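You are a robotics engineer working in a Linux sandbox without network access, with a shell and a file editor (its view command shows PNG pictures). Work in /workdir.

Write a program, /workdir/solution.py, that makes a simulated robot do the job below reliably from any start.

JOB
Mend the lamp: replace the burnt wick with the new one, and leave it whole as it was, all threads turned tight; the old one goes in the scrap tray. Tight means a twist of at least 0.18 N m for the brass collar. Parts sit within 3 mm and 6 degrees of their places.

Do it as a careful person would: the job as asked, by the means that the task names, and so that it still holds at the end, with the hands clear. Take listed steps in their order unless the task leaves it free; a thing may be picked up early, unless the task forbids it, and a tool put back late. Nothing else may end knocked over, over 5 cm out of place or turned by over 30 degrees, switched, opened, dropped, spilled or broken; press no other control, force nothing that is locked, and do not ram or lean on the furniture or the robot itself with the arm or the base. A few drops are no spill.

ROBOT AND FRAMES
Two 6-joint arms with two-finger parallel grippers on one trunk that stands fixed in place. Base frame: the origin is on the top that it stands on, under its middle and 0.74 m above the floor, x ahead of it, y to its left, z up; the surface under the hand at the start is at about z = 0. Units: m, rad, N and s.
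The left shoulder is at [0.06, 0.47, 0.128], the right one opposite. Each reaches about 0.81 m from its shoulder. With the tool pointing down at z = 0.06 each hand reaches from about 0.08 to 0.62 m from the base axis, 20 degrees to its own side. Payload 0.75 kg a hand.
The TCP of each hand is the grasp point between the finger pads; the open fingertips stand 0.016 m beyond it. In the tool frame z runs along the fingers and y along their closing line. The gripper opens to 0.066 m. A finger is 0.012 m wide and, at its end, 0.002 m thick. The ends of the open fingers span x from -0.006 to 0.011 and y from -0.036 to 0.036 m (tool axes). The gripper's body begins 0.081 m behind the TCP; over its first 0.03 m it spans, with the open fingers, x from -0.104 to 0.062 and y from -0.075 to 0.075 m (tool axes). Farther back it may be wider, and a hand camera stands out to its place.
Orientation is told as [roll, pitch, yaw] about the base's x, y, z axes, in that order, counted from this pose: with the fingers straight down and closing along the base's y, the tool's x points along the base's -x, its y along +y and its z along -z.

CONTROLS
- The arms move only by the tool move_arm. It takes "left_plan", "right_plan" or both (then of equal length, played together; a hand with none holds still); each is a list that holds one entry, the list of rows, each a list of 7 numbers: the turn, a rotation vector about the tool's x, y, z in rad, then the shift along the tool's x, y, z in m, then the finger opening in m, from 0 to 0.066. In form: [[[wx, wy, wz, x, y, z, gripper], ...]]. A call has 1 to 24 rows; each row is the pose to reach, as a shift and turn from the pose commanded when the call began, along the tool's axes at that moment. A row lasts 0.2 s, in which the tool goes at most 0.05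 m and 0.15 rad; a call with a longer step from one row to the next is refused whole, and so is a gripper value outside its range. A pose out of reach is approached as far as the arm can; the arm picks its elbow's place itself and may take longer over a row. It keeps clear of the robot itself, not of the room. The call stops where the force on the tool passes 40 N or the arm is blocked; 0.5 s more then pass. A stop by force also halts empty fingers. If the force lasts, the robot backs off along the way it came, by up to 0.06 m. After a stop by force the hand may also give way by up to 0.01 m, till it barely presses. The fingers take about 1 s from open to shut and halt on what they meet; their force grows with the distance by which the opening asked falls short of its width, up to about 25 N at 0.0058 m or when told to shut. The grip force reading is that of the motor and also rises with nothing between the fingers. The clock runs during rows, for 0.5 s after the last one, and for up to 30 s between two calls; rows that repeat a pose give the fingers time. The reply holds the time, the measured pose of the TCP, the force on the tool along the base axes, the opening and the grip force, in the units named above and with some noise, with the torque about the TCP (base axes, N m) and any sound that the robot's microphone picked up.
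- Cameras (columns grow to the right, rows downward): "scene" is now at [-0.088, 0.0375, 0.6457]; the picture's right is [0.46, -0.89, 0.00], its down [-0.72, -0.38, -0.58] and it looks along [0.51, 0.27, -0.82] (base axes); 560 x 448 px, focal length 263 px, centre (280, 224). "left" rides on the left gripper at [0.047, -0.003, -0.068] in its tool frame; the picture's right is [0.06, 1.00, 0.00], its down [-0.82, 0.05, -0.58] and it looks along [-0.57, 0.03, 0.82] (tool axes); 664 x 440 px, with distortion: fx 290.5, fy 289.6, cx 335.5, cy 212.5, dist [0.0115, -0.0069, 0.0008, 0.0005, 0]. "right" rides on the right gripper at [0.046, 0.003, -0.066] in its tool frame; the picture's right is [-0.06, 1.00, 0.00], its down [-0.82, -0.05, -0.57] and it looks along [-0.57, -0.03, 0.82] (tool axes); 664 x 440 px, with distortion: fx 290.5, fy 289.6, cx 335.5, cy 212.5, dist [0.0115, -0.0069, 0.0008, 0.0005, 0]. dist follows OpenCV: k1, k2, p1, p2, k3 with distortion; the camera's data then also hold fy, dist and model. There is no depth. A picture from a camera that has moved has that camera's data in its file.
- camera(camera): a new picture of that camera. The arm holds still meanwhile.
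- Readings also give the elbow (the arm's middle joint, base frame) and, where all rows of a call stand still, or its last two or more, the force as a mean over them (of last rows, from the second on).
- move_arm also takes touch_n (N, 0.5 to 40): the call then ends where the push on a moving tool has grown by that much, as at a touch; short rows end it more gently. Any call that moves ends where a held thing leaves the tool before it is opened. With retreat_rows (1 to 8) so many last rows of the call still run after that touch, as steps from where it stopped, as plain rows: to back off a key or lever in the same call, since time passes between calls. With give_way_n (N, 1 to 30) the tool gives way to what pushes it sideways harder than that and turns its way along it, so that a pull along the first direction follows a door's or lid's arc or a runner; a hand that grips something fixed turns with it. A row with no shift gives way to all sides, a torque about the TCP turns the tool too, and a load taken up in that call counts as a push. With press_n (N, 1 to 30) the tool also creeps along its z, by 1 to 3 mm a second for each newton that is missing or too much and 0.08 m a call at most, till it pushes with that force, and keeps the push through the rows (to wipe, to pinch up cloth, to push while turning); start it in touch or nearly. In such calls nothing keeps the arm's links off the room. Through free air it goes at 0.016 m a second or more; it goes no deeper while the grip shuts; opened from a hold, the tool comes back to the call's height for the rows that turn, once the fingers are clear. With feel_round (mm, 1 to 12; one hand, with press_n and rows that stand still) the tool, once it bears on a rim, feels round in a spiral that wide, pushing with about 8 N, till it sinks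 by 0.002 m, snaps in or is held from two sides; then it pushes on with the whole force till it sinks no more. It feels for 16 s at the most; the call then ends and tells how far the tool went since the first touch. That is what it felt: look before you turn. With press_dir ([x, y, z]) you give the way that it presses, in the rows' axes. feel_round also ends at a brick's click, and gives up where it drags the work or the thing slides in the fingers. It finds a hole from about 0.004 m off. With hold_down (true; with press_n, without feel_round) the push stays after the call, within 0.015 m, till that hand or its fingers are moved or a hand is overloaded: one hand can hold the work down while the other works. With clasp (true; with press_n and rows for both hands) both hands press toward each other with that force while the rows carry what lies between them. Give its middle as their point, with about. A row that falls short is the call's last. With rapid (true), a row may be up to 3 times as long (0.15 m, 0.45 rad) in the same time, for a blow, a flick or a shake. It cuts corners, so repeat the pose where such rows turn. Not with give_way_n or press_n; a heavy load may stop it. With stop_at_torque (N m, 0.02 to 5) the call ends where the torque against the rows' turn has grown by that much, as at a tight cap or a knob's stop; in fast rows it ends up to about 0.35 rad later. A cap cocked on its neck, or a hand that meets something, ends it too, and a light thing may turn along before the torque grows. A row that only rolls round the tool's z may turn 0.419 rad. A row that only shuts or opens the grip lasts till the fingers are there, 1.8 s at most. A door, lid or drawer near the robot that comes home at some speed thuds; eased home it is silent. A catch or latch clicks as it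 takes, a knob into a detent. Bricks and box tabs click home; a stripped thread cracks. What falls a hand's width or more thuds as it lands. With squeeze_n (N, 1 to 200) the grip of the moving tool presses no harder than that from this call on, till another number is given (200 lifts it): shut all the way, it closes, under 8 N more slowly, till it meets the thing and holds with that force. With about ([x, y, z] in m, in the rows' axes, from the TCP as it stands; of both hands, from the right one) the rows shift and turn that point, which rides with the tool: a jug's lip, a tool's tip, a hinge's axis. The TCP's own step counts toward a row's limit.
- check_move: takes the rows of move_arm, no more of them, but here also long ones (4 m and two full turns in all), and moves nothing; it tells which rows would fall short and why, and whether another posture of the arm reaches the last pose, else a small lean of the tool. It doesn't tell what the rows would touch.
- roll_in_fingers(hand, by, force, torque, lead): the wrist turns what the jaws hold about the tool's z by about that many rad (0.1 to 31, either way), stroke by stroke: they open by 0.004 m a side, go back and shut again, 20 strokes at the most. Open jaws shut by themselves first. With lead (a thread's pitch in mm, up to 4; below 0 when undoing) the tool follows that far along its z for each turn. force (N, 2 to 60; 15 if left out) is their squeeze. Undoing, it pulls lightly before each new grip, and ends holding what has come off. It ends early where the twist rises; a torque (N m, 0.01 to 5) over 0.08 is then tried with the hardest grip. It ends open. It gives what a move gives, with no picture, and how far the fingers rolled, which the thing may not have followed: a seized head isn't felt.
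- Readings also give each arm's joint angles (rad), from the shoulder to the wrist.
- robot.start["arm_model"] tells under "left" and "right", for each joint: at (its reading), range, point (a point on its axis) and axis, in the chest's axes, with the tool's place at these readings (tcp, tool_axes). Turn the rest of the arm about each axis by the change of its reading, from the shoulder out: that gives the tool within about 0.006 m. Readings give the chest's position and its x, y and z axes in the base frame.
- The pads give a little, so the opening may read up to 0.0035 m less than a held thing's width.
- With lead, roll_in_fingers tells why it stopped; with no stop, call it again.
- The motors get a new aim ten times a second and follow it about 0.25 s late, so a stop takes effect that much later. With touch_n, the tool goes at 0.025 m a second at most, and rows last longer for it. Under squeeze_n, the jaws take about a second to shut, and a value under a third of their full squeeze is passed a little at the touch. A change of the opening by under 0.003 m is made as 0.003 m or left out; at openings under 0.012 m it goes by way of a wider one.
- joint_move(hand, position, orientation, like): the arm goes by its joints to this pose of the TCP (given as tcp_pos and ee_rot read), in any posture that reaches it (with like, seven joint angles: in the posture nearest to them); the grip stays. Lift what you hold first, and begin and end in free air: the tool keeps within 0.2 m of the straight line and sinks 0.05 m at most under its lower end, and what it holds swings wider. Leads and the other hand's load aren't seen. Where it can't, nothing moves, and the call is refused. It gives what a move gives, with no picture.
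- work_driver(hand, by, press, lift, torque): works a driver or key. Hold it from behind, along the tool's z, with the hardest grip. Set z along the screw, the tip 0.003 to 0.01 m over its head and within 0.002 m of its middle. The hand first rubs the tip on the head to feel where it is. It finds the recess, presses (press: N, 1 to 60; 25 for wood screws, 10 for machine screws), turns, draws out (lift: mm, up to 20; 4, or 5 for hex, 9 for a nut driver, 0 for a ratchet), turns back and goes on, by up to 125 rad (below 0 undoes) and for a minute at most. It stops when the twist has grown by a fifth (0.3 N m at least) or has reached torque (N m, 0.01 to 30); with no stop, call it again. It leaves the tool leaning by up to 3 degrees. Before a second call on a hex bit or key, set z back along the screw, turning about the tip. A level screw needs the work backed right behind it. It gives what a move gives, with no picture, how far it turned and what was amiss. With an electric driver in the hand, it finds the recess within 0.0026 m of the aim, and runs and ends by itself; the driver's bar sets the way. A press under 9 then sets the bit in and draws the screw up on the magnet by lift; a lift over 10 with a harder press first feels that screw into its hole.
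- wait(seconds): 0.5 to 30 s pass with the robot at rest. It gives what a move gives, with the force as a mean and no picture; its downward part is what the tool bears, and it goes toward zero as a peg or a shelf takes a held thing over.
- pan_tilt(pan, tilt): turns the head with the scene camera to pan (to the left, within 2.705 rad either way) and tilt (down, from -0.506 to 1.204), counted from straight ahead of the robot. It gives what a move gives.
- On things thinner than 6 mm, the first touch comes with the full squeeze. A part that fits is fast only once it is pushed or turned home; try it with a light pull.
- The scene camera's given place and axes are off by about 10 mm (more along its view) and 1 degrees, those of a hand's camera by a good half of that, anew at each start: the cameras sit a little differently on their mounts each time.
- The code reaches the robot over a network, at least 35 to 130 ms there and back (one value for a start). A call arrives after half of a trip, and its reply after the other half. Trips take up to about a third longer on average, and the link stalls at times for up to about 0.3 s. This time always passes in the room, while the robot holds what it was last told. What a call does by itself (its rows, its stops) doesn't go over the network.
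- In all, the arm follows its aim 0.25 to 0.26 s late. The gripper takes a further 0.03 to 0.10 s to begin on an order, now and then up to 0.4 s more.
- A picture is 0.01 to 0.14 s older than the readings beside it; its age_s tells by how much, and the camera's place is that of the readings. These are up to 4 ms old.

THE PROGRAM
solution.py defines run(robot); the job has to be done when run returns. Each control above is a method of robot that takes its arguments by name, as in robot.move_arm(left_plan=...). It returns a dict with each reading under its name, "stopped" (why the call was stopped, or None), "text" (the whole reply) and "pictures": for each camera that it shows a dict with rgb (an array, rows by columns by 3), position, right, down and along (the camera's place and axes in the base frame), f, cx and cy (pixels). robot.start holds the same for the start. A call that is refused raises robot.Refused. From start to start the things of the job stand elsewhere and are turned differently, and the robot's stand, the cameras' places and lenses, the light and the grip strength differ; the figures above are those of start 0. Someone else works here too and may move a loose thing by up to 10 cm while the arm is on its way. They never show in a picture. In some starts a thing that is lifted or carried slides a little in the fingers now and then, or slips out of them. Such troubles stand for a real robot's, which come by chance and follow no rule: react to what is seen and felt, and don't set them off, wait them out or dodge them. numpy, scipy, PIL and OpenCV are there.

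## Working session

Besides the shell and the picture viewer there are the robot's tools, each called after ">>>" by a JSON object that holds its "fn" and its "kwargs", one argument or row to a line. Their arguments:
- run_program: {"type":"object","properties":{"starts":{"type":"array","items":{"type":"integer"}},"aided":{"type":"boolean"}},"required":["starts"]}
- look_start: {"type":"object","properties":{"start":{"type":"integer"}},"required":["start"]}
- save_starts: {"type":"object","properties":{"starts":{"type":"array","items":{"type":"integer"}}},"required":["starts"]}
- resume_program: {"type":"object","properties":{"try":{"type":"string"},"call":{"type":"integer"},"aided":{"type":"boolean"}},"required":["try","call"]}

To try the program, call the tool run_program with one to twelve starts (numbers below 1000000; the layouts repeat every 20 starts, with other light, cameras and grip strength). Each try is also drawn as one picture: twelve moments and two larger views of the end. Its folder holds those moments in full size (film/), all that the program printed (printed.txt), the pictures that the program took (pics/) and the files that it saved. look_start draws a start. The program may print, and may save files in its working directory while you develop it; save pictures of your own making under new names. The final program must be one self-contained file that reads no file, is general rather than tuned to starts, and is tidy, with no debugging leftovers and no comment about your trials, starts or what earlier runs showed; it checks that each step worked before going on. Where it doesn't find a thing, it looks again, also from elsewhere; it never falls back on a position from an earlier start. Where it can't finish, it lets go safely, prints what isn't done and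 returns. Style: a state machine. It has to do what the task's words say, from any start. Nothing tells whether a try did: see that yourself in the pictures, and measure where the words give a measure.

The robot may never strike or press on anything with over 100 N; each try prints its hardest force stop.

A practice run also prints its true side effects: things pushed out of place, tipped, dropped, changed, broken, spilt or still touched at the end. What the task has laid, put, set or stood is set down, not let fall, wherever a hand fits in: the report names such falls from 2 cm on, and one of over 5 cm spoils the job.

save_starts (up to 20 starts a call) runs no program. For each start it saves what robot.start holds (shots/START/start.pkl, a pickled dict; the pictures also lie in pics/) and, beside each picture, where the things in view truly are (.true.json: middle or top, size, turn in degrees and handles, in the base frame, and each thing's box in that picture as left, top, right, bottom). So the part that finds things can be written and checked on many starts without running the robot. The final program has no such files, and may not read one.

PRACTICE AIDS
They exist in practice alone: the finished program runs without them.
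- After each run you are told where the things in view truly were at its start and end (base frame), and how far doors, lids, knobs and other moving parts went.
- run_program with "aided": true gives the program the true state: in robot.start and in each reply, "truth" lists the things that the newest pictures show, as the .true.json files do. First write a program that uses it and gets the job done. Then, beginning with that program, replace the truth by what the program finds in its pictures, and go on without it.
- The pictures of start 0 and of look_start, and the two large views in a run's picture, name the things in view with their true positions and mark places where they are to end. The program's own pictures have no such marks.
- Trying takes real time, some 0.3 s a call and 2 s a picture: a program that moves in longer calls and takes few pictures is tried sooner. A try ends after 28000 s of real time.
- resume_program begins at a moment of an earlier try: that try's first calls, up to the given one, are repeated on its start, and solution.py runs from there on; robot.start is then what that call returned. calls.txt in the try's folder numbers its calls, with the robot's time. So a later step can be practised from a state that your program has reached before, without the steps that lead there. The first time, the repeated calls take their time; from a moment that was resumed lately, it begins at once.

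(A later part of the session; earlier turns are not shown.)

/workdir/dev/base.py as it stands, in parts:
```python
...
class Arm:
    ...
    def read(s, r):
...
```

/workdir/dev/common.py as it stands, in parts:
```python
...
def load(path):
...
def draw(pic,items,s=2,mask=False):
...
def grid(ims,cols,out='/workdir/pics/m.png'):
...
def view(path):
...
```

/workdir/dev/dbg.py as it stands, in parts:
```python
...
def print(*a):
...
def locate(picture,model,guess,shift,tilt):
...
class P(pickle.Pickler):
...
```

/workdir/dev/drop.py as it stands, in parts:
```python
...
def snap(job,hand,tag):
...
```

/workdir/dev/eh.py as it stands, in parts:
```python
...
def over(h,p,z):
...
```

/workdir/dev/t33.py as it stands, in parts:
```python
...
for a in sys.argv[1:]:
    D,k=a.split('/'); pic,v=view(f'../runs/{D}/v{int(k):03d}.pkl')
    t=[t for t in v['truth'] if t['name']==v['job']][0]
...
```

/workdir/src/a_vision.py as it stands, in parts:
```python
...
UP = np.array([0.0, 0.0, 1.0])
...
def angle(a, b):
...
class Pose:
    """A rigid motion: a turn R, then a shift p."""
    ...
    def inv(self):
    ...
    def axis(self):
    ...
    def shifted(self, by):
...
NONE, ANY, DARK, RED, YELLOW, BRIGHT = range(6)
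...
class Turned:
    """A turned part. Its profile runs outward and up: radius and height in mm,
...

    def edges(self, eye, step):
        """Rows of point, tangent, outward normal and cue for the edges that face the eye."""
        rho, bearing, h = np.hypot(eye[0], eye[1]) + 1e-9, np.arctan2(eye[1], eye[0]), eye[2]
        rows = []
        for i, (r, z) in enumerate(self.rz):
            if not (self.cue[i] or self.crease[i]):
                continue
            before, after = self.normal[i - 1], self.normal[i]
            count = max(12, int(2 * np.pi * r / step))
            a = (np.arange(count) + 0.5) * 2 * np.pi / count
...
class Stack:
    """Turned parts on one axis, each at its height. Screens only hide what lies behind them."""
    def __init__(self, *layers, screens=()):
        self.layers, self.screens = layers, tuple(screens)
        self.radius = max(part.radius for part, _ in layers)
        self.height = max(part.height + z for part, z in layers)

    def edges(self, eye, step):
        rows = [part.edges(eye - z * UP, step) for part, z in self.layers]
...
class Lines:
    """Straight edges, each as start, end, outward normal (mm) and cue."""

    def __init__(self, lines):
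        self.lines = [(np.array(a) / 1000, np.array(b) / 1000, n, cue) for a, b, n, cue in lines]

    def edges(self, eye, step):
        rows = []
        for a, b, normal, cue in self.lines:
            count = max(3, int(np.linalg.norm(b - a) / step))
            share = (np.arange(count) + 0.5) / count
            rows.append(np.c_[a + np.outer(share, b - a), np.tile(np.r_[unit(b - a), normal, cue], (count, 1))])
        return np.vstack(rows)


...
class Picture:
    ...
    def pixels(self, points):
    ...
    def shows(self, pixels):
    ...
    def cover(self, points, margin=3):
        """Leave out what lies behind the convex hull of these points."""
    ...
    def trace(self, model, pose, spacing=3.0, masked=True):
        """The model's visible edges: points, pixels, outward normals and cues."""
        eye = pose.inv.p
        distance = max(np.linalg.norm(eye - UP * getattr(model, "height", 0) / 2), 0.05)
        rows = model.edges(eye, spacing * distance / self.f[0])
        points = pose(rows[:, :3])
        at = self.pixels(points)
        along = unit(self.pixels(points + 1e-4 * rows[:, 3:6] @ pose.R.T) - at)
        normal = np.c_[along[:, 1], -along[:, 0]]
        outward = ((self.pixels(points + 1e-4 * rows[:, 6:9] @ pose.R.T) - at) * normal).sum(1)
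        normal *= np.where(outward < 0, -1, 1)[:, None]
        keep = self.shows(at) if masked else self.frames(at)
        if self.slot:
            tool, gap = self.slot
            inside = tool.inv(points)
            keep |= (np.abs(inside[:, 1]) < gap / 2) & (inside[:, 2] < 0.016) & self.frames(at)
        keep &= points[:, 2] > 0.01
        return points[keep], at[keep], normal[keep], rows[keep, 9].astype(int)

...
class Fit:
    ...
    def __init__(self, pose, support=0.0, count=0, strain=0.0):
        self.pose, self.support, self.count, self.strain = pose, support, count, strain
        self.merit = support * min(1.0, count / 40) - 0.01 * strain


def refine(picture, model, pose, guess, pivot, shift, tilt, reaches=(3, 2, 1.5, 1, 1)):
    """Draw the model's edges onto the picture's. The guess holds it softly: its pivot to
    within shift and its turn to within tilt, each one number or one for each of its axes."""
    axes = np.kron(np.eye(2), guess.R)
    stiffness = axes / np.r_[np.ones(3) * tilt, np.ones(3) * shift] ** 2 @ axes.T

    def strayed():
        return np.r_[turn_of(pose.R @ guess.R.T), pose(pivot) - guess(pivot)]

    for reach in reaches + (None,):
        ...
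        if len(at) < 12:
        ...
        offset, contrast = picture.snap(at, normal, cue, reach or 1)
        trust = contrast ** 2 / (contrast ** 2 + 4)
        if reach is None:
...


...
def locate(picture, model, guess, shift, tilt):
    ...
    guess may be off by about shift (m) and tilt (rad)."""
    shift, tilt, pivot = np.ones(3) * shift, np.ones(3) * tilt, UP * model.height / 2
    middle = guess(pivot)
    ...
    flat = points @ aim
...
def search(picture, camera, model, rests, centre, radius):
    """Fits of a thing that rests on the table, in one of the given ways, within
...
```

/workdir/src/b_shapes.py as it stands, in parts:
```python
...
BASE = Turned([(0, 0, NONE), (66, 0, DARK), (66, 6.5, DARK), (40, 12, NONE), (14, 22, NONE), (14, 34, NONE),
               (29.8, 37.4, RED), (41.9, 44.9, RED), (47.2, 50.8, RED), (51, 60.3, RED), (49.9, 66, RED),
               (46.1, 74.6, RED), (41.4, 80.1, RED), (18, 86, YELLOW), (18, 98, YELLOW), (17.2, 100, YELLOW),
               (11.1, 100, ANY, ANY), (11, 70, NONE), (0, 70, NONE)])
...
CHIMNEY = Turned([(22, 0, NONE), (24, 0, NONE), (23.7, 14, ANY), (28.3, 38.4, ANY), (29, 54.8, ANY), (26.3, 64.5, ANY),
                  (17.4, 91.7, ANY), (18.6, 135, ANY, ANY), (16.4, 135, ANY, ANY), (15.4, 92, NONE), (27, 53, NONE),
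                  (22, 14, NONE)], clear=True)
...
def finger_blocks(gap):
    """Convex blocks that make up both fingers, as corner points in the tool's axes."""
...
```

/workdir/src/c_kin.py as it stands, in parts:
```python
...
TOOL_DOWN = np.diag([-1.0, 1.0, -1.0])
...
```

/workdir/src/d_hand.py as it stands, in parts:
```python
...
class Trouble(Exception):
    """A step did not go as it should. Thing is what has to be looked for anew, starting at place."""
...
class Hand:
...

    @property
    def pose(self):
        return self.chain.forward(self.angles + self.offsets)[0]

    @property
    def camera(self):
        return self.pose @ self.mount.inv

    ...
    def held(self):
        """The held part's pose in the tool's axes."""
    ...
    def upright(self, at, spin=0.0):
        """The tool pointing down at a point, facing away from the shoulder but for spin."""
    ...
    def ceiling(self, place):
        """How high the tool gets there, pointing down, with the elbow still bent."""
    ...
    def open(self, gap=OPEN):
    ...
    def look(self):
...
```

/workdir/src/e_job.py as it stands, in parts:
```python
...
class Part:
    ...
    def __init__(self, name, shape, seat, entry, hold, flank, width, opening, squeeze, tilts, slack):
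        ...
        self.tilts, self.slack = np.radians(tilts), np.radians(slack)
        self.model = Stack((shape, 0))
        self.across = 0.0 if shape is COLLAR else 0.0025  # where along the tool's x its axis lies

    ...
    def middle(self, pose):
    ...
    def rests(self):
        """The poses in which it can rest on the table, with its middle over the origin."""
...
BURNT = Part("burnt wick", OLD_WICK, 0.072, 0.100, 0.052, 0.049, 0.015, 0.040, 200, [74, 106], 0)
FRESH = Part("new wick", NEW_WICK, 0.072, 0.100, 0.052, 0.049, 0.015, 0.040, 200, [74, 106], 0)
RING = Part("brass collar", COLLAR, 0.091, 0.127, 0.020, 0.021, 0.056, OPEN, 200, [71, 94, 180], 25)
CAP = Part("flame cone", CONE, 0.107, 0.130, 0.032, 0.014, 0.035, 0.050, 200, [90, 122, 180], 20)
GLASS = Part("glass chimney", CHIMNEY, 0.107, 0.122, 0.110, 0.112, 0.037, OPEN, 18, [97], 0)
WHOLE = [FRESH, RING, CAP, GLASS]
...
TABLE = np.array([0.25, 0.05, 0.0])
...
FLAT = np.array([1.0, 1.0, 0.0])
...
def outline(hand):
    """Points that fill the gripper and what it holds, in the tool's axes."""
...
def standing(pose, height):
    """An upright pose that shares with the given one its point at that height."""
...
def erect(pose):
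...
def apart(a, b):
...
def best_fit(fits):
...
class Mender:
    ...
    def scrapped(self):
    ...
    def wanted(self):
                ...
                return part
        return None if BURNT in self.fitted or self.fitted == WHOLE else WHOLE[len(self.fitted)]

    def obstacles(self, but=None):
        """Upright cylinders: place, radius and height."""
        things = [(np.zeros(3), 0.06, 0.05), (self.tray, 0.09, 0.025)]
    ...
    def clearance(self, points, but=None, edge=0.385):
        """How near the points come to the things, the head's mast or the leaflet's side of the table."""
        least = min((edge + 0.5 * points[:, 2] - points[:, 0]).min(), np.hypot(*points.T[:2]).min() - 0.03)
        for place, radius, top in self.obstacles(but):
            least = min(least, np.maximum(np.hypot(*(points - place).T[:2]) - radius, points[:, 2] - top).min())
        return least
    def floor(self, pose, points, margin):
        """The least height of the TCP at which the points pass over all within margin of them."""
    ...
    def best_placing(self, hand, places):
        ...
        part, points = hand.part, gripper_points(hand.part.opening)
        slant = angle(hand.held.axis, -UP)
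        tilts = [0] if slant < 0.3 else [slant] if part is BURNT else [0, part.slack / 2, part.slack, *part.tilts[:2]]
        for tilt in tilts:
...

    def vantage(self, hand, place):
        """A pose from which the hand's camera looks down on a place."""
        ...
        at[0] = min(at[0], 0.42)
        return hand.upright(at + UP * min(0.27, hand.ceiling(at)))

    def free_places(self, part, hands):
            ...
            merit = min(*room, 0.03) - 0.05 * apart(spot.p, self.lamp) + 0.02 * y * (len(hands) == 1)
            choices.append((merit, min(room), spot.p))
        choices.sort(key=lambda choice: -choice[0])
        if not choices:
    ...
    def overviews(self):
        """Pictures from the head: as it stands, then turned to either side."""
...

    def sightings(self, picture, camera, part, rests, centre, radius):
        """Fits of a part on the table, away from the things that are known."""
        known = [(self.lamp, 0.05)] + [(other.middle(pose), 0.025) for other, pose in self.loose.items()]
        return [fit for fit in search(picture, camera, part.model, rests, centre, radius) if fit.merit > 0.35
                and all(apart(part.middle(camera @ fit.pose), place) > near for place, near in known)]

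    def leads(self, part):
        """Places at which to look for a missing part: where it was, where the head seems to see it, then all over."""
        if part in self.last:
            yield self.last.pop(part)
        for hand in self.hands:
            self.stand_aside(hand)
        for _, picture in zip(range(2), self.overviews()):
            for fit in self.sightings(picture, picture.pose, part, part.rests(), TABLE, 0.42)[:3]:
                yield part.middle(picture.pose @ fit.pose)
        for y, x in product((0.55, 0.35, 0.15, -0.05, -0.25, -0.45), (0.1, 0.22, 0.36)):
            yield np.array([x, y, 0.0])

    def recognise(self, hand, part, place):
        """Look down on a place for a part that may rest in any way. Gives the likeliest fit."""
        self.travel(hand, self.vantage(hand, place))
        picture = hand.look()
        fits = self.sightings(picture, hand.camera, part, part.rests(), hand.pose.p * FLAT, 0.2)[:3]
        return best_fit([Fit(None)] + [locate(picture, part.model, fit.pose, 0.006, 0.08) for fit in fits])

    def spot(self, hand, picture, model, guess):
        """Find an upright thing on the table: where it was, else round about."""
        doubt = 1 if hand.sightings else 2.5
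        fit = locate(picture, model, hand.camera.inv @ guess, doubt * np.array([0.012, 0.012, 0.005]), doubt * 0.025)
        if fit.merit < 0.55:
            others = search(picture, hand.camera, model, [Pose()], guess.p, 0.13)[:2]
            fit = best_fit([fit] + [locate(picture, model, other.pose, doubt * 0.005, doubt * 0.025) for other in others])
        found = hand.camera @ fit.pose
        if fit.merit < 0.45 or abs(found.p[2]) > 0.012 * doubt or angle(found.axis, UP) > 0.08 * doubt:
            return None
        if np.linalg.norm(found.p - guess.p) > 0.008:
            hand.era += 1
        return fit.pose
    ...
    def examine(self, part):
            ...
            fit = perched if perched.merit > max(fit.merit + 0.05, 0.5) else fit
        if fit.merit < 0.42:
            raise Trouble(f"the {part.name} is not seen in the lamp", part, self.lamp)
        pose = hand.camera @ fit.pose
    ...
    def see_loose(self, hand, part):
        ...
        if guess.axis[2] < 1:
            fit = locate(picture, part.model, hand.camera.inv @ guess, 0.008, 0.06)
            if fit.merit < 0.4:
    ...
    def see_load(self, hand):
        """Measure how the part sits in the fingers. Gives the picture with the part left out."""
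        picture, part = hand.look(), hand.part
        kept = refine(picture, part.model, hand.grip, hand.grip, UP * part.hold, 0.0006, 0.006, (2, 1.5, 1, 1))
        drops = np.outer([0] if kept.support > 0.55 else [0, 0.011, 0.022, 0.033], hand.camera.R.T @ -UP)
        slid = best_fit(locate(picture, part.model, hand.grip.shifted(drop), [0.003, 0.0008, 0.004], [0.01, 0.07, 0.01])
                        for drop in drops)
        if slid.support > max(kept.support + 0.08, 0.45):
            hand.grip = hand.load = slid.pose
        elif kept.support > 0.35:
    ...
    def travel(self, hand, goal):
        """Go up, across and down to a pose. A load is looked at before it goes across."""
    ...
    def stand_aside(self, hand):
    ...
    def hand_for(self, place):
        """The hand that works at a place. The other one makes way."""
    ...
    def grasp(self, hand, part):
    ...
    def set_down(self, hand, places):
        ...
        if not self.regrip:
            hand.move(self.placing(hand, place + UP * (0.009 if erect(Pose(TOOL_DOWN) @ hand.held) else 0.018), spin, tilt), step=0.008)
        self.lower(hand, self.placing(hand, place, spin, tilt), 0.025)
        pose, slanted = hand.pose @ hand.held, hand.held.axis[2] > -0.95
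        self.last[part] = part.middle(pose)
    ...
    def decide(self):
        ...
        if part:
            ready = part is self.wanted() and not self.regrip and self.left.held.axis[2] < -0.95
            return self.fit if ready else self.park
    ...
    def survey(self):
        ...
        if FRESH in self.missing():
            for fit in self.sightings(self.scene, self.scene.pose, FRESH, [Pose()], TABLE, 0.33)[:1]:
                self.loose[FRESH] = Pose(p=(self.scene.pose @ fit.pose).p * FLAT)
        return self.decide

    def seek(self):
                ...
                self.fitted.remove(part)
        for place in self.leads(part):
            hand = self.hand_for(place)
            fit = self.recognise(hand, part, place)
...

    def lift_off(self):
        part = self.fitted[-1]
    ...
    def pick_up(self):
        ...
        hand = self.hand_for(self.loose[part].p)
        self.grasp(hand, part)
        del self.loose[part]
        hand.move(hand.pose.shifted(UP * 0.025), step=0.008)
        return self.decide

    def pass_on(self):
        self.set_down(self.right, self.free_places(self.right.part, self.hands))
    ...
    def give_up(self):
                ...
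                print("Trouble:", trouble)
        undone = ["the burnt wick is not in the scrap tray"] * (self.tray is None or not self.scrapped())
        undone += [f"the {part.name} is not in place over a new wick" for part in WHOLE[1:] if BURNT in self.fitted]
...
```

View /workdir/pics/m.png

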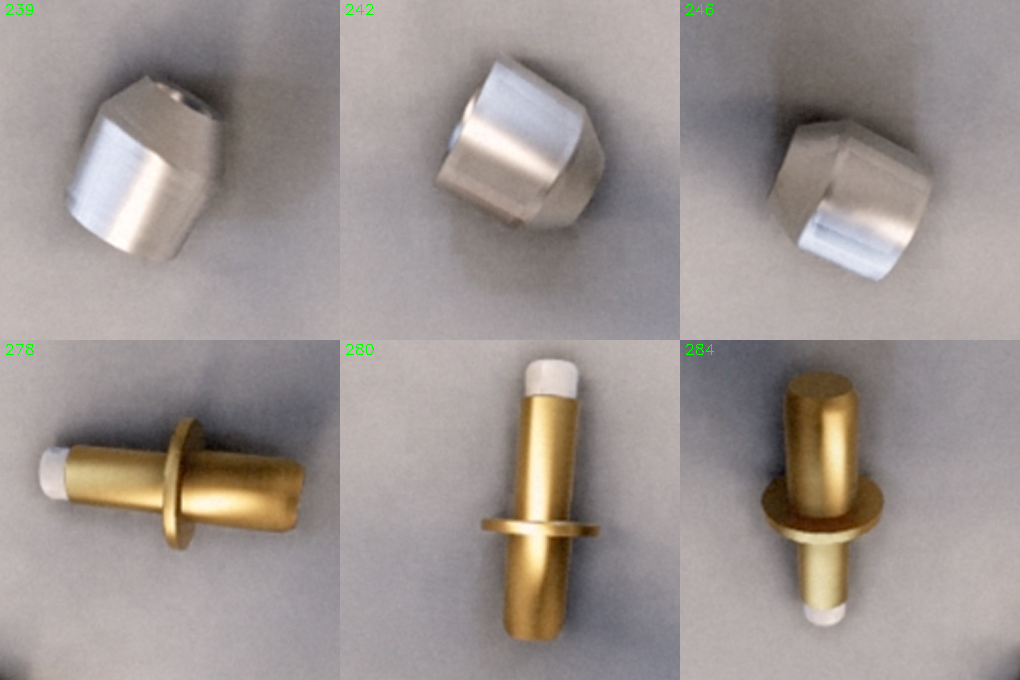

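```bash
cd /workdir/dev; cat > t34.py <<'EOF'
from common import *
from e_job import *
import copy,time
def allround(shape):
    s=copy.copy(shape); s.cue=np.where((shape.cue==NONE)&(shape.rz[:,0]>0),ANY,shape.cue); return s
PARTS={'flame cone':CAP,'new wick':FRESH,'glass chimney':GLASS,'brass collar':RING}
ims=[]
for a in sys.argv[1:]:
    D,k,*nm=a.split('/'); pic,v=view(f'../runs/{D}/v{int(k):03d}.pkl'); pic.slot=(v['mount'],v['gap']); cam=Pose(*v['cam'])
    name=[n for n in PARTS if nm[0] in n][0] if nm else v['job']; part=PARTS[name]
    t=[t for t in v['truth'] if t['name']==name][0]; c=np.array(t['centre'])+[0.004,-0.008,0]
    model=Stack((allround(part.shape),0)); t0=time.time()
    fits=search(pic,cam,model,part.rests(),c*FLAT+[0.02,0.01,0],0.06)[:3]
    fits=[locate(pic,model,f.pose,0.006,0.08) for f in fits]
    print(a,t['tilt'],round(time.time()-t0,1),[(round(f.merit,2),f.count,((part.middle(cam@f.pose)-c)*1000).round().tolist(),round(np.degrees(angle((cam@f.pose).axis,UP)))) for f in fits])
    f=best_fit(fits); px=pic.pixels(cam.inv(c)); s=2
    im=np.pad(draw(pic,[(model,f.pose)],s),((400,400),(400,400),(0,0))); x,y=np.int32(px*s)+400
    im=im[y-160:y+160,x-160:x+160].copy(); cv2.putText(im,f'{k} {f.merit:.2f}',(4,14),0,0.5,(0,255,0),1); ims.append(im)
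grid(ims,4)
EOF
python3 t34.py 022_start16/{239,242,246,272,278,280,284} 021_start16/{177,180,232,235,235/chim}
```

```text
022_start16/239 90 3.9 [(0.53, 159, [-5.0, 1.0, -1.0], 92), (0.43, 76, [-8.0, 1.0, -3.0], 175), (0.4, 167, [-4.0, -3.0, 5.0], 89)]
022_start16/242 90 4.0 [(0.55, 129, [-4.0, 2.0, -0.0], 90), (0.37, 75, [-8.0, 5.0, -2.0], 173), (0.36, 127, [-2.0, 4.0, -1.0], 94)]
022_start16/246 90 3.6 [(0.69, 158, [-7.0, 2.0, -1.0], 90), (0.43, 130, [-2.0, 1.0, 6.0], 116), (0.38, 105, [-10.0, -3.0, -4.0], 116)]
022_start16/272 106 1.9 [(0.8, 77, [-5.0, 5.0, -5.0], 106), (0.52, 98, [3.0, 7.0, -5.0], 75), (0.41, 64, [16.0, 20.0, 16.0], 7)]
022_start16/278 106 4.1 [(0.69, 159, [-3.0, 6.0, -2.0], 105), (0.45, 190, [4.0, 9.0, -1.0], 78), (0.25, 134, [-17.0, 4.0, 19.0], 3)]
022_start16/280 106 4.0 [(0.73, 180, [-3.0, 8.0, -1.0], 105), (0.52, 156, [6.0, 12.0, -2.0], 76), (0.26, 174, [-26.0, -8.0, 6.0], 76)]
022_start16/284 106 4.3 [(0.67, 141, [-5.0, 7.0, -2.0], 106), (0.45, 182, [3.0, 9.0, -1.0], 73), (0.29, 118, [33.0, 19.0, 1.0], 104)]
021_start16/177 98 0.9 [(0.58, 145, [-4.0, -1.0, -1.0], 98), (0.39, 107, [89.0, 42.0, 2.0], 96), (0.33, 173, [-7.0, -4.0, -14.0], 100)]
021_start16/180 98 1.0 [(0.53, 152, [-3.0, -2.0, -1.0], 98), (0.37, 134, [102.0, -48.0, 8.0], 87), (0.27, 145, [70.0, 51.0, -3.0], 96)]
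021_start16/232 90 1.7 [(0.56, 72, [-7.0, -1.0, -5.0], 91), (0.47, 42, [-11.0, -4.0, -3.0], 123), (0.42, 59, [-4.0, -4.0, 5.0], 87)]
021_start16/235 90 1.6 [(0.65, 70, [-5.0, 0.0, -0.0], 90), (0.46, 53, [-2.0, -5.0, 1.0], 121), (0.39, 37, [-5.0, -5.0, 1.0], 122)]
021_start16/235/chim 98 1.1 [(0.63, 120, [-2.0, -4.0, 1.0], 99), (0.53, 72, [111.0, -65.0, 4.0], 98), (0.3, 60, [102.0, 21.0, -0.0], 96)]
```

View /workdir/pics/m.png

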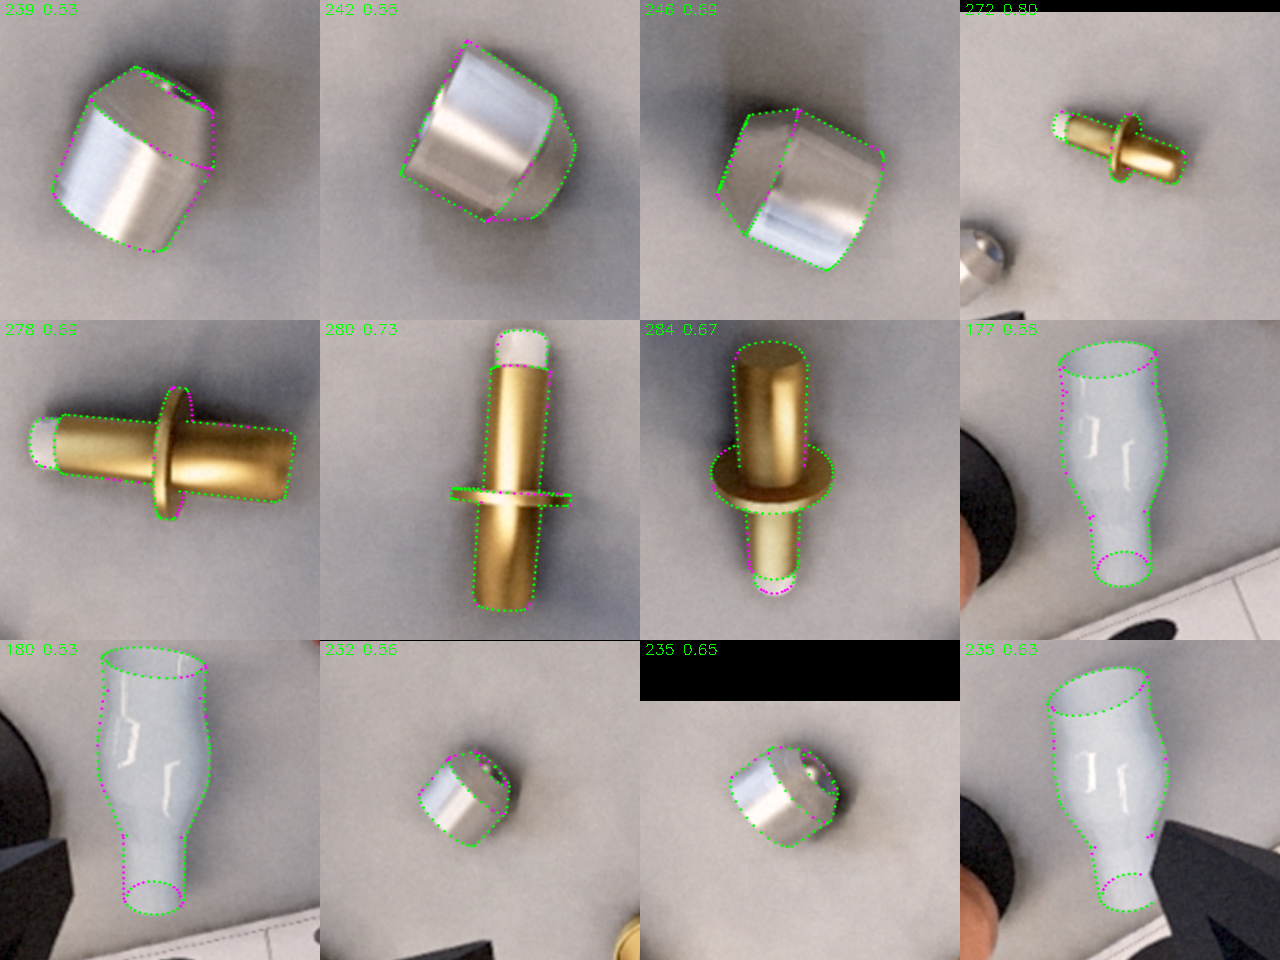

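```bash
cd /workdir; for d in runs/017_* runs/018_* runs/019_*; do echo -n "$(basename $d): "; grep "CHIMNEY m=" $d/log.txt | sed 's/.*m=\([0-9.]*\).*at=\[ *[-0-9.]* *[-0-9.]* *\([-0-9]*\).*/\1@\2/' | tr '\n' ' ' | cut -c1-230; echo; done; cd dev; cat > t35.py <<'EOF'
from common import *
from e_job import *
ims=[]
for a in sys.argv[1:]:
    D,k=a.split('/'); pic,v=view(f'../runs/{D}/v{int(k):03d}.pkl')
    lab=pic.lab; m=np.median(lab[20:150,100:560].reshape(-1,3),0)
    ims+=[draw(pic,[],1)[:330,130:550]]+[cv2.cvtColor(np.clip(128+(lab[...,c]-m[c])*g,0,255).astype(np.uint8),cv2.COLOR_GRAY2BGR)[:330,130:550] for c,g in((0,6),(2,12))]
grid(ims,3)
EOF
ls ../runs/019_start10/v0[0-3]* | xargs -n1 basename | tr '\n' ' '; python3 t35.py 019_start10/4 019_start10/9
```

```text
017_start0: 0.70@104 0.74@107 0.67@107 0.66@36 0.69@1 0.69@0 0.67@0 0.65@157 0.66@153 0.67@148 0.69@107 

017_start3: 0.62@104 0.65@108 0.57@108 0.54@35 0.59@1 

017_start4: 0.68@108 0.64@108 0.64@34 0.67@-0 0.66@0 0.65@0 0.65@156 0.65@151 0.63@150 0.69@107 

017_start5: 0.57@107 0.55@107 0.57@107 0.54@37 0.60@-0 

017_start6: 0.66@107 0.64@108 0.56@107 0.60@37 0.66@0 0.66@0 0.58@0 0.57@0 0.59@156 0.60@150 0.59@146 0.60@147 0.64@107 

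017_start7: 0.69@107 0.72@107 0.62@107 

017_start8: 0.67@106 0.67@107 0.57@108 0.58@34 0.65@-0 0.65@0 0.64@0 0.64@157 0.62@154 0.63@146 0.66@107 

017_start9: 0.61@107 0.69@107 0.63@108 0.62@34 0.69@0 0.68@0 0.64@0 0.63@157 0.63@153 0.63@149 0.67@107 

018_start5: 0.59@107 0.56@107 0.54@107 0.54@186 0.33@185 0.17@164 0.16@154 0.46@39 0.49@39 0.16@18 0.13@12 0.63@-0 0.61@0 0.60@0 0.56@0 0.50@184 0.42@184 0.17@170 0.13@151 0.54@175 0.46@175 0.22@153 0.16@144 0.54@172 0.46@172 0.22@150 0.16@13

018_start7: 0.68@107 0.72@107 0.62@107 0.67@185 0.63@40 0.67@1 0.68@-0 0.65@0 0.66@-0 0.69@-0 0.65@0 0.60@1 0.56@178 0.59@179 0.25@163 0.22@152 0.64@171 0.65@168 0.66@145 0.64@142 0.71@107 

019_start10: 0.64@108 0.65@109 0.39@108 0.40@108 0.29@107 0.22@132 0.65@107 0.64@108 0.34@107 0.38@106 0.26@107 0.23@132 0.66@107 0.65@108 0.35@107 0.35@106 0.26@107 0.21@132 0.67@107 0.65@108 0.49@108 0.53@108 0.48@108 0.20@132 0.55@107 0.58@

019_start11: 0.68@105 0.68@107 0.62@108 0.63@184 0.64@39 0.69@0 0.68@1 0.61@1 0.64@185 0.65@177 0.65@173 0.65@148 0.63@144 0.67@107 

019_start12: 0.54@104 0.57@108 0.50@108 0.36@107 0.26@106 0.18@133 0.54@107 0.53@185 0.45@185 0.19@164 0.16@150 0.52@40 0.45@40 0.13@18 0.11@10 0.54@0 0.56@-3 0.54@0 0.22@-0 0.30@-8 0.21@1 0.17@105 0.18@97 0.22@106 0.15@130 0.60@0 0.61@1 0.59@

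019_start13: 0.65@107 0.63@107 0.58@108 0.57@108 0.60@184 0.58@41 0.63@0 

019_start14: 0.67@106 0.66@107 0.60@108 0.61@185 0.67@40 0.65@-0 0.65@0 0.67@0 0.55@184 0.61@179 0.60@146 0.60@141 0.67@107 

019_start15: 0.57@107 0.58@106 0.50@107 0.49@107 0.46@108 0.47@107 0.19@128 0.56@180 0.49@180 0.18@157 0.19@151 0.50@41 0.43@41 0.14@18 0.15@11 0.59@-0 0.60@0 0.60@0 0.51@0 0.52@0 0.17@7 0.44@183 0.38@184 0.19@164 0.14@150 0.54@175 0.46@175 0.

019_start16: 0.63@103 0.64@109 0.60@109 0.56@107 0.62@184 0.53@40 0.45@40 0.20@18 0.12@11 0.64@1 0.64@2 0.62@2 0.59@183 0.62@178 0.62@174 0.61@148 0.65@108 

019_start17: 0.63@108 0.68@107 0.61@108 0.60@184 0.63@39 0.67@-0 

019_start18: 0.69@106 0.70@108 0.61@108 0.65@184 0.69@40 0.67@0 0.67@1 0.65@0 0.59@183 0.65@176 0.64@172 0.65@168 0.66@147 0.68@107 

019_start19: 0.62@103 0.68@108 0.62@109 0.59@109 0.61@164 0.59@39 0.70@2 

v004.pkl v006.pkl v009.pkl v012.pkl v014.pkl v017.pkl v020.pkl v022.pkl v025.pkl v028.pkl v030.pkl v034.pkl v036.pkl 
```

View /workdir/pics/m.png

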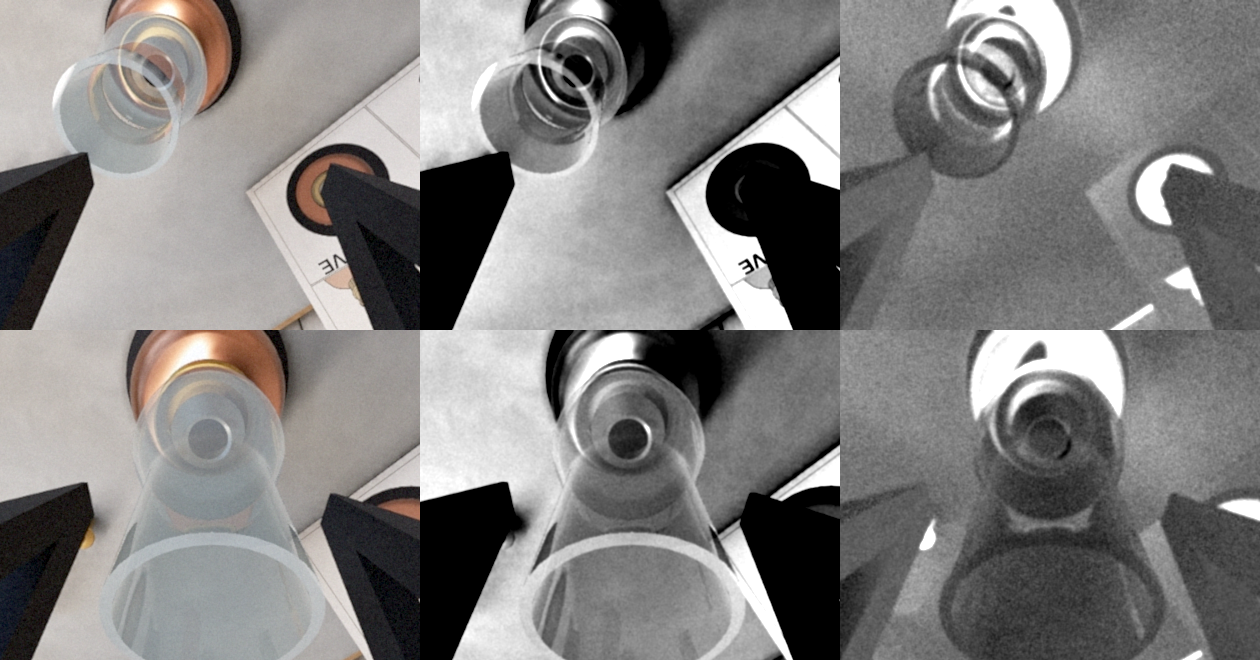

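```bash
cd /workdir/dev; cat > t36.py <<'EOF'
from common import *
from e_job import *
import collections
acc=collections.defaultdict(list); k=0
for f in sorted(glob.glob('../runs/019_*/v*.pkl')):
    v=pickle.load(open(f,'rb'))
    F=[x for x in v['fits'] if x[0][0][0]=='CHIMNEY']
    if not F: continue
    L,S,pose,guess,m=max(F,key=lambda x:x[4]); P=Pose(*pose)
    if np.linalg.norm(P(UP*0.135))>0.075 or m<0.33: continue
    pic,v=view(f); pic.free[:]=1
    for b in finger_blocks(v['gap']): pic.cover(v['mount'](b))
    model=Stack((CHIMNEY,0)); pts,at,n,cue=pic.trace(model,P); off,c=pic.snap(at,n,cue,2)
    q=P.inv(pts); r=np.hypot(q[:,0],q[:,1]); k+=1
    for key,o,cc,d,x in zip(zip((q[:,2]*1000//10*10).astype(int),np.where(q[:,2]>0.1349,(r*1000).round(),0)),off,c,pts[:,2],q):
        far=(x[:2]@P.inv.p[:2])<0
        acc[key+((far,) if key[1] else ())].append((o,cc,o*d/290*1000))
print(k)
for key in sorted(acc):
    a=np.array(acc[key]); print(key,len(a),'off px %.2f sd %.2f  mm %.2f  contrast %.1f'%(np.median(a[:,0]),a[:,0].std(),np.median(a[:,2]),np.median(a[:,1])))
EOF
python3 t36.py
```

```text
75
(np.int64(30), np.float64(0.0)) 2282 off px 0.08 sd 0.85  mm 0.03  contrast 8.3
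(np.int64(40), np.float64(0.0)) 214 off px 0.41 sd 0.72  mm 0.18  contrast 7.7
(np.int64(50), np.float64(0.0)) 4060 off px 0.03 sd 0.84  mm 0.01  contrast 4.4
(np.int64(60), np.float64(0.0)) 645 off px -0.40 sd 0.77  mm -0.16  contrast 3.9
(np.int64(70), np.float64(0.0)) 212 off px -0.03 sd 1.28  mm -0.01  contrast 2.1
(np.int64(80), np.float64(0.0)) 277 off px 0.09 sd 1.45  mm 0.03  contrast 1.0
(np.int64(90), np.float64(0.0)) 457 off px -0.71 sd 1.75  mm -0.21  contrast 1.8
(np.int64(100), np.float64(0.0)) 248 off px -0.10 sd 1.57  mm -0.03  contrast 2.1
(np.int64(110), np.float64(0.0)) 183 off px 1.03 sd 1.32  mm 0.25  contrast 3.6
(np.int64(120), np.float64(0.0)) 178 off px -0.55 sd 1.31  mm -0.11  contrast 8.7
(np.int64(130), np.float64(0.0)) 103 off px -0.09 sd 0.92  mm -0.02  contrast 4.3
(np.int64(130), np.float64(16.0), np.False_) 2057 off px -0.36 sd 0.59  mm -0.07  contrast 5.5
(np.int64(130), np.float64(16.0), np.True_) 2715 off px 0.07 sd 0.37  mm 0.02  contrast 5.5
(np.int64(130), np.float64(19.0), np.False_) 2048 off px -0.24 sd 0.46  mm -0.04  contrast 7.0
(np.int64(130), np.float64(19.0), np.True_) 2852 off px -0.18 sd 0.43  mm -0.04  contrast 2.7
```

```bash
cd /workdir/dev; cat > t37.py <<'EOF'
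from common import *
from e_job import *
rows=[]
for f in sorted(glob.glob('../runs/019_start1[025]/v*.pkl')):
    v=pickle.load(open(f,'rb'))
    F=[x for x in v['fits'] if x[0][0][0]=='CHIMNEY']
    if not F: continue
    pic,v=view(f); pic.free[:]=1; pic.slot=(v['mount'],v['gap'])
    for b in finger_blocks(v['gap']): pic.cover(v['mount'](b))
    for L,S,pose,guess,m in F:
        if m>0.5: continue
        model=Stack(*[(globals()[a],z) for a,z in L],screens=[(globals()[a],z) for a,z in S])
        pts,at,n,cue=pic.trace(model,Pose(*pose))
        if len(at)<12: continue
        off,c=pic.snap(at,n,cue,1)
        rows.append([m]+[np.mean(c*c/(c*c+k)*np.exp(-0.5*(off/s)**2)) for k,s in((4,.7),(2,.7),(1.2,.7),(2,1.0))])
rows=np.array(sorted(rows)); print(rows[::2].round(2))
EOF
python3 t37.py | awk '{printf "%s | ", $0} NR%3==0{print ""}'; cd ..; grep -h "kept" runs/019_start10/log.txt | sed 's/.*s=\([0-9.]*\).*/\1/' | tr '\n' ' '
```

```text
[[0.1  0.15 0.19 0.22 0.24] |  [0.13 0.14 0.18 0.21 0.22] |  [0.14 0.15 0.19 0.22 0.24] | 
 [0.15 0.17 0.21 0.25 0.26] |  [0.16 0.17 0.21 0.24 0.26] |  [0.17 0.17 0.19 0.21 0.23] | 
 [0.17 0.18 0.24 0.29 0.3 ] |  [0.18 0.33 0.36 0.37 0.43] |  [0.19 0.2  0.23 0.25 0.29] | 
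 [0.19 0.2  0.26 0.31 0.33] |  [0.19 0.21 0.23 0.25 0.27] |  [0.19 0.2  0.23 0.26 0.29] | 
 [0.2  0.2  0.25 0.29 0.31] |  [0.2  0.2  0.24 0.28 0.3 ] |  [0.21 0.21 0.24 0.28 0.3 ] | 
 [0.21 0.21 0.27 0.31 0.33] |  [0.22 0.22 0.26 0.28 0.32] |  [0.22 0.26 0.29 0.32 0.37] | 
 [0.22 0.23 0.28 0.32 0.34] |  [0.23 0.23 0.27 0.3  0.33] |  [0.26 0.33 0.38 0.41 0.45] | 
 [0.29 0.36 0.41 0.44 0.48] |  [0.34 0.37 0.42 0.46 0.5 ] |  [0.35 0.36 0.42 0.46 0.49] | 
 [0.36 0.37 0.43 0.47 0.51] |  [0.38 0.38 0.43 0.45 0.51] |  [0.39 0.39 0.44 0.47 0.53] | 
 [0.4  0.41 0.45 0.48 0.55] |  [0.44 0.46 0.52 0.56 0.6 ] |  [0.45 0.53 0.59 0.62 0.66] | 
 [0.45 0.53 0.58 0.61 0.66] |  [0.46 0.54 0.6  0.63 0.67] |  [0.46 0.54 0.6  0.63 0.67] | 
 [0.47 0.53 0.59 0.63 0.65] |  [0.48 0.56 0.61 0.64 0.69] |  [0.49 0.57 0.63 0.66 0.69] | 
 [0.5  0.5  0.57 0.61 0.64]] | 0.51 0.40 0.64 0.66 0.69 0.69 0.62 0.57 0.60 0.70 0.70 0.57 0.68 0.68 0.67 0.67 0.62 0.61 0.60 0.72 0.67 0.66 0.67 0.54 0.55 0.53 0.57 0.58 
```

```bash
cd /workdir; python3 - <<'EOF'
def sub(p,old,new):
    s=open(p).read(); assert s.count(old)==1,(p,old,s.count(old)); open(p,'w').write(s.replace(old,new))
def between(p,a,b,new):
    s=open(p).read(); i=s.index(a); j=s.index(b,i); open(p,'w').write(s[:i]+new+s[j:])
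V,J,H,B='src/a_vision.py','src/e_job.py','src/d_hand.py','src/b_shapes.py'
sub(V,'''    def edges(self, eye, step):
        """Rows of point''','''    def all_round(self):
        """The same part with all of its outlines, to be seen from any side."""
        cue = np.where((self.cue == NONE) & (self.rz[:, 0] > 0), ANY, self.cue)
        return Turned(np.c_[self.rz * 1000, cue, self.crease], self.clear)

    def edges(self, eye, step):
        """Rows of point''')
sub(V,'''        self.height = max(part.height + z for part, z in layers)
''','''        self.height = max(part.height + z for part, z in layers)
        self.clear = all(part.clear for part, _ in layers)
''')
sub(V,'''(mm) and cue."""

''','''(mm) and cue."""

    height, clear = 0.0, False

''')
sub(V,'''getattr(model, "height", 0)''','model.height')
sub(V,"trust = contrast ** 2 / (contrast ** 2 + 4)","trust = contrast ** 2 / (contrast ** 2 + (1.5 if model.clear else 4))")
sub(V,'''        self.pose, self.support, self.count, self.strain = pose, support, count, strain
        self.merit = support * min(1.0, count / 40) - 0.01 * strain
''','''        self.pose, self.support, self.count = pose, support, count
        self.merit = support * min(1.0, count / 40) - 0.01 * strain
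        self.evidence = (self.merit - 0.3) * count  # for weighing poses that show more or fewer edges
''')
sub(H,'''    @property
    def spin(self):''','''    @property
    def slant(self):
        """How far the held part's axis is from the tool's."""
        return angle(self.held.axis, -UP)

    @property
    def spin(self):''')
sub(J,"        self.model = Stack((shape, 0))\n","        self.model, self.fallen = Stack((shape, 0)), Stack((shape.all_round(), 0))\n")
between(J,"    def sightings(self","    def spot(self",'''    def sightings(self, picture, camera, part, rests, centre, radius):
        """Fits of a part on the table, apart from the things that are known. The best comes first."""
        picture.cover(camera.inv(BASE.hull + self.lamp))
        for other in self.fitted:
            picture.cover(camera.inv(other.shape.hull + self.lamp + UP * other.seat))
        for other, pose in self.loose.items():
            picture.cover(camera.inv(pose(other.shape.hull)))
        fits = [fit for fit in search(picture, camera, part.fallen, rests, centre, radius)
                if picture.shows(picture.pixels(fit.pose(part.shape.hull))).mean() > 0.55]
        return sorted(fits, key=lambda fit: -fit.evidence)

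    def leads(self, part):
        """Places at which to look for a missing part: where it was, where the head seems to see it, then all over."""
        if part in self.last:
            yield self.last.pop(part)
        for hand in self.hands:
            self.stand_aside(hand)
        for _, picture in zip(range(2), self.overviews()):
            for fit in self.sightings(picture, picture.pose, part, part.rests(), TABLE, 0.42)[:3]:
                yield part.middle(picture.pose @ fit.pose)
        for hand in self.hands:
            side = np.sign(hand.chain.shoulder[1])
            for radius, bearing in ((0.33, 0.4), (0.33, -0.4), (0.33, -1.1), (0.2, -1.7), (0.2, -0.8), (0.2, 0.2),
                                    (0.46, -0.7), (0.46, -1.15), (0.33, -1.7)):
                yield hand.chain.shoulder * FLAT + radius * np.array([np.cos(bearing), side * np.sin(bearing), 0])

    def recognise(self, part, place, height, radius):
        """Look down on a place for a part that may rest in any way. Gives its likeliest poses and their merits."""
        hand = self.hand_for(place)
        self.travel(hand, self.vantage(hand, place, height))
        picture = hand.look()
        fits = self.sightings(picture, hand.camera, part, part.rests(), place * FLAT, radius)[:4]
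        fits = [locate(picture, part.fallen, fit.pose, 0.005, [0.05, 0.03, 0.03]) for fit in fits]
        fits.sort(key=lambda fit: -fit.evidence)
        return [(hand.camera @ fit.pose, fit.merit) for fit in fits if fit.merit > 0.38]

''')
sub(J,'''    def vantage(self, hand, place):''','''    def vantage(self, hand, place, height=0.27):''')
sub(J,'''        return hand.upright(at + UP * min(0.27, hand.ceiling(at)))
''','''        floor = self.floor(hand.upright(at), outline(hand), 0.025)
        return hand.upright(at + UP * max(min(height, hand.ceiling(at)), floor))
''')
between(J,'''        for place in self.leads(part):
            hand = self.hand_for(place)''','''    def lift_off(self)''','''        checked, best = [], (None, 0.0)
        for lead in self.leads(part):
            for pose, _ in self.recognise(part, lead, 0.27, 0.2):
                place = part.middle(pose)
                if best[1] < 0.5 and all(apart(place, other) > 0.03 for other in checked):
                    checked.append(place)
                    best = max([best] + self.recognise(part, place, 0.12, 0.035)[:1], key=lambda found: found[1])
            if best[1] >= 0.5:
                break
        pose = best[0]
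        if pose is None:
            raise Trouble(f"the {part.name} is nowhere to be seen", part, self.lamp)
        self.loose[part] = standing(pose, part.hold) if angle(pose.axis, UP) < 0.1 else pose
        return self.decide

''')
sub(J,'''            for fit in self.sightings(self.scene, self.scene.pose, FRESH, [Pose()], TABLE, 0.33)[:1]:
                self.loose[FRESH] = Pose(p=(self.scene.pose @ fit.pose).p * FLAT)
''','''            for fit in search(self.scene, self.scene.pose, FRESH.model, [Pose()], TABLE, 0.33):
                place = (self.scene.pose @ fit.pose).p * FLAT
                if fit.merit > 0.35 and apart(place, self.lamp) > 0.07:
                    self.loose.setdefault(FRESH, Pose(p=place))
''')
sub(J,"        if fit.merit < 0.42:\n            raise Trouble(f\"the {part.name} is not seen","        if fit.merit < 0.39:\n            raise Trouble(f\"the {part.name} is not seen")
sub(J,"fit = locate(picture, part.model, hand.camera.inv @ guess, 0.008, 0.06)","fit = locate(picture, part.fallen, hand.camera.inv @ guess, 0.008, [0.08, 0.04, 0.04])")
between(J,"        picture, part = hand.look(), hand.part\n        kept","        if slid.support",'''        picture, part = hand.look(), hand.part
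        model, pivot = (part.model, UP * part.hold) if hand.slant < 0.3 else (part.fallen, UP * part.flank)
        kept = refine(picture, model, hand.grip, hand.grip, pivot, 0.0006, 0.006, (2, 1.5, 1, 1))
        drops = np.outer([0] if kept.support > 0.6 else [0, 0.011, 0.022, 0.033], hand.camera.R.T @ -UP)
        slid = best_fit(locate(picture, model, hand.grip.shifted(drop), [0.003, 0.0008, 0.004], [0.01, 0.07, 0.01])
                        for drop in drops)
''')
# arm bases, parking away from the shoulder
sub(J,'''        for place, radius, top in self.obstacles(but):
            least''','''        bases = [(hand.chain.shoulder, 0.07, 0.3) for hand in self.hands]
        for place, radius, top in self.obstacles(but) + bases:
            least''')
sub(J,"the things, the head's mast or the leaflet's side of the table.","the things, the robot or the leaflet's side of the table.")
sub(J,'''            choices.append((merit, min(room), spot.p))
''','''            merit -= 0.3 * max(0.27 - self.left.radius(spot.p), 0)
            choices.append((merit, min(room), spot.p))
''')
sub(J,'''        self.grasp(hand, part)
        del self.loose[part]
''','''        try:
            self.grasp(hand, part)
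        except Trouble as trouble:
            raise Trouble(str(trouble), part, part.middle(self.loose[part])) from trouble
        del self.loose[part]
''')
sub(J,"        slant = angle(hand.held.axis, -UP)\n","        slant = hand.slant\n")
sub(J,"self.left.held.axis[2] < -0.95","self.left.slant < 0.3")
sub(J,"(0.009 if erect(Pose(TOOL_DOWN) @ hand.held) else 0.018)","(0.009 if hand.slant < 0.3 else 0.018)")
sub(J,"hand.pose @ hand.held, hand.held.axis[2] > -0.95","hand.pose @ hand.held, hand.slant >= 0.3")
between(J,'''        undone = ["the burnt wick is not''','''        return None


def run''','''        mounted = self.fitted if BURNT not in self.fitted else []
        undone = {"the burnt wick is not in the scrap tray": self.tray is None or not self.scrapped(),
                  **{f"the {part.name} has not been fitted": part not in mounted for part in WHOLE},
                  "the collar has not been tightened": not self.tight,
                  "the top part sits askew": self.askew}
        print("Not done:", "; ".join(what for what, holds in undone.items() if holds) or "the last check")
''')
EOF
cat > dev/t38.py <<'EOF'
from common import *
from e_job import *
import time
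# head leads on a saved scene picture
f=sorted(glob.glob('../runs/022_start16/pics/*scene.png'))[-1]; print(f)
job=object.__new__(Mender); job.lamp=np.array([0.297,0.149,0]); job.fitted=[]; job.loose={}
T={FRESH:(0.112,0.285),CAP:(-0.059,0.217),GLASS:(0.337,0.281),RING:(0.21,0.195)}
for part,t in T.items():
    pic=load(f); t0=time.time()
    fits=job.sightings(pic,pic.pose,part,part.rests(),TABLE,0.42)
    print(part.name,round(time.time()-t0),[(round(x.merit,2),x.count,round(1000*apart(part.middle(pic.pose@x.pose),np.r_[t,0]))) for x in fits])
cv2.imwrite('../pics/m.png',draw(pic,[],2))
EOF
cd dev; python3 t38.py
```

```text
../runs/022_start16/pics/376_scene.png
new wick 11 [(0.63, 46, 6), (0.6, 42, 239), (0.62, 38, 15), (0.56, 40, 426), (0.56, 38, 375), (0.45, 38, 461), (0.41, 46, 389), (0.34, 30, 405)]
flame cone 8 [(0.44, 22, 555), (0.44, 22, 558), (0.39, 20, 555), (0.37, 22, 544), (0.35, 22, 563), (0.31, 14, 558), (0.28, 22, 554), (0.25, 14, 550)]
glass chimney 6 [(0.74, 58, 211), (0.5, 74, 438), (0.48, 70, 248), (0.47, 62, 439), (0.27, 35, 698), (0.26, 40, 697)]
brass collar 14 [(0.63, 49, 10), (0.43, 88, 291), (0.55, 44, 281), (0.51, 44, 299), (0.38, 41, 345), (0.38, 39, 322), (0.34, 32, 321), (0.17, 35, 556)]
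```

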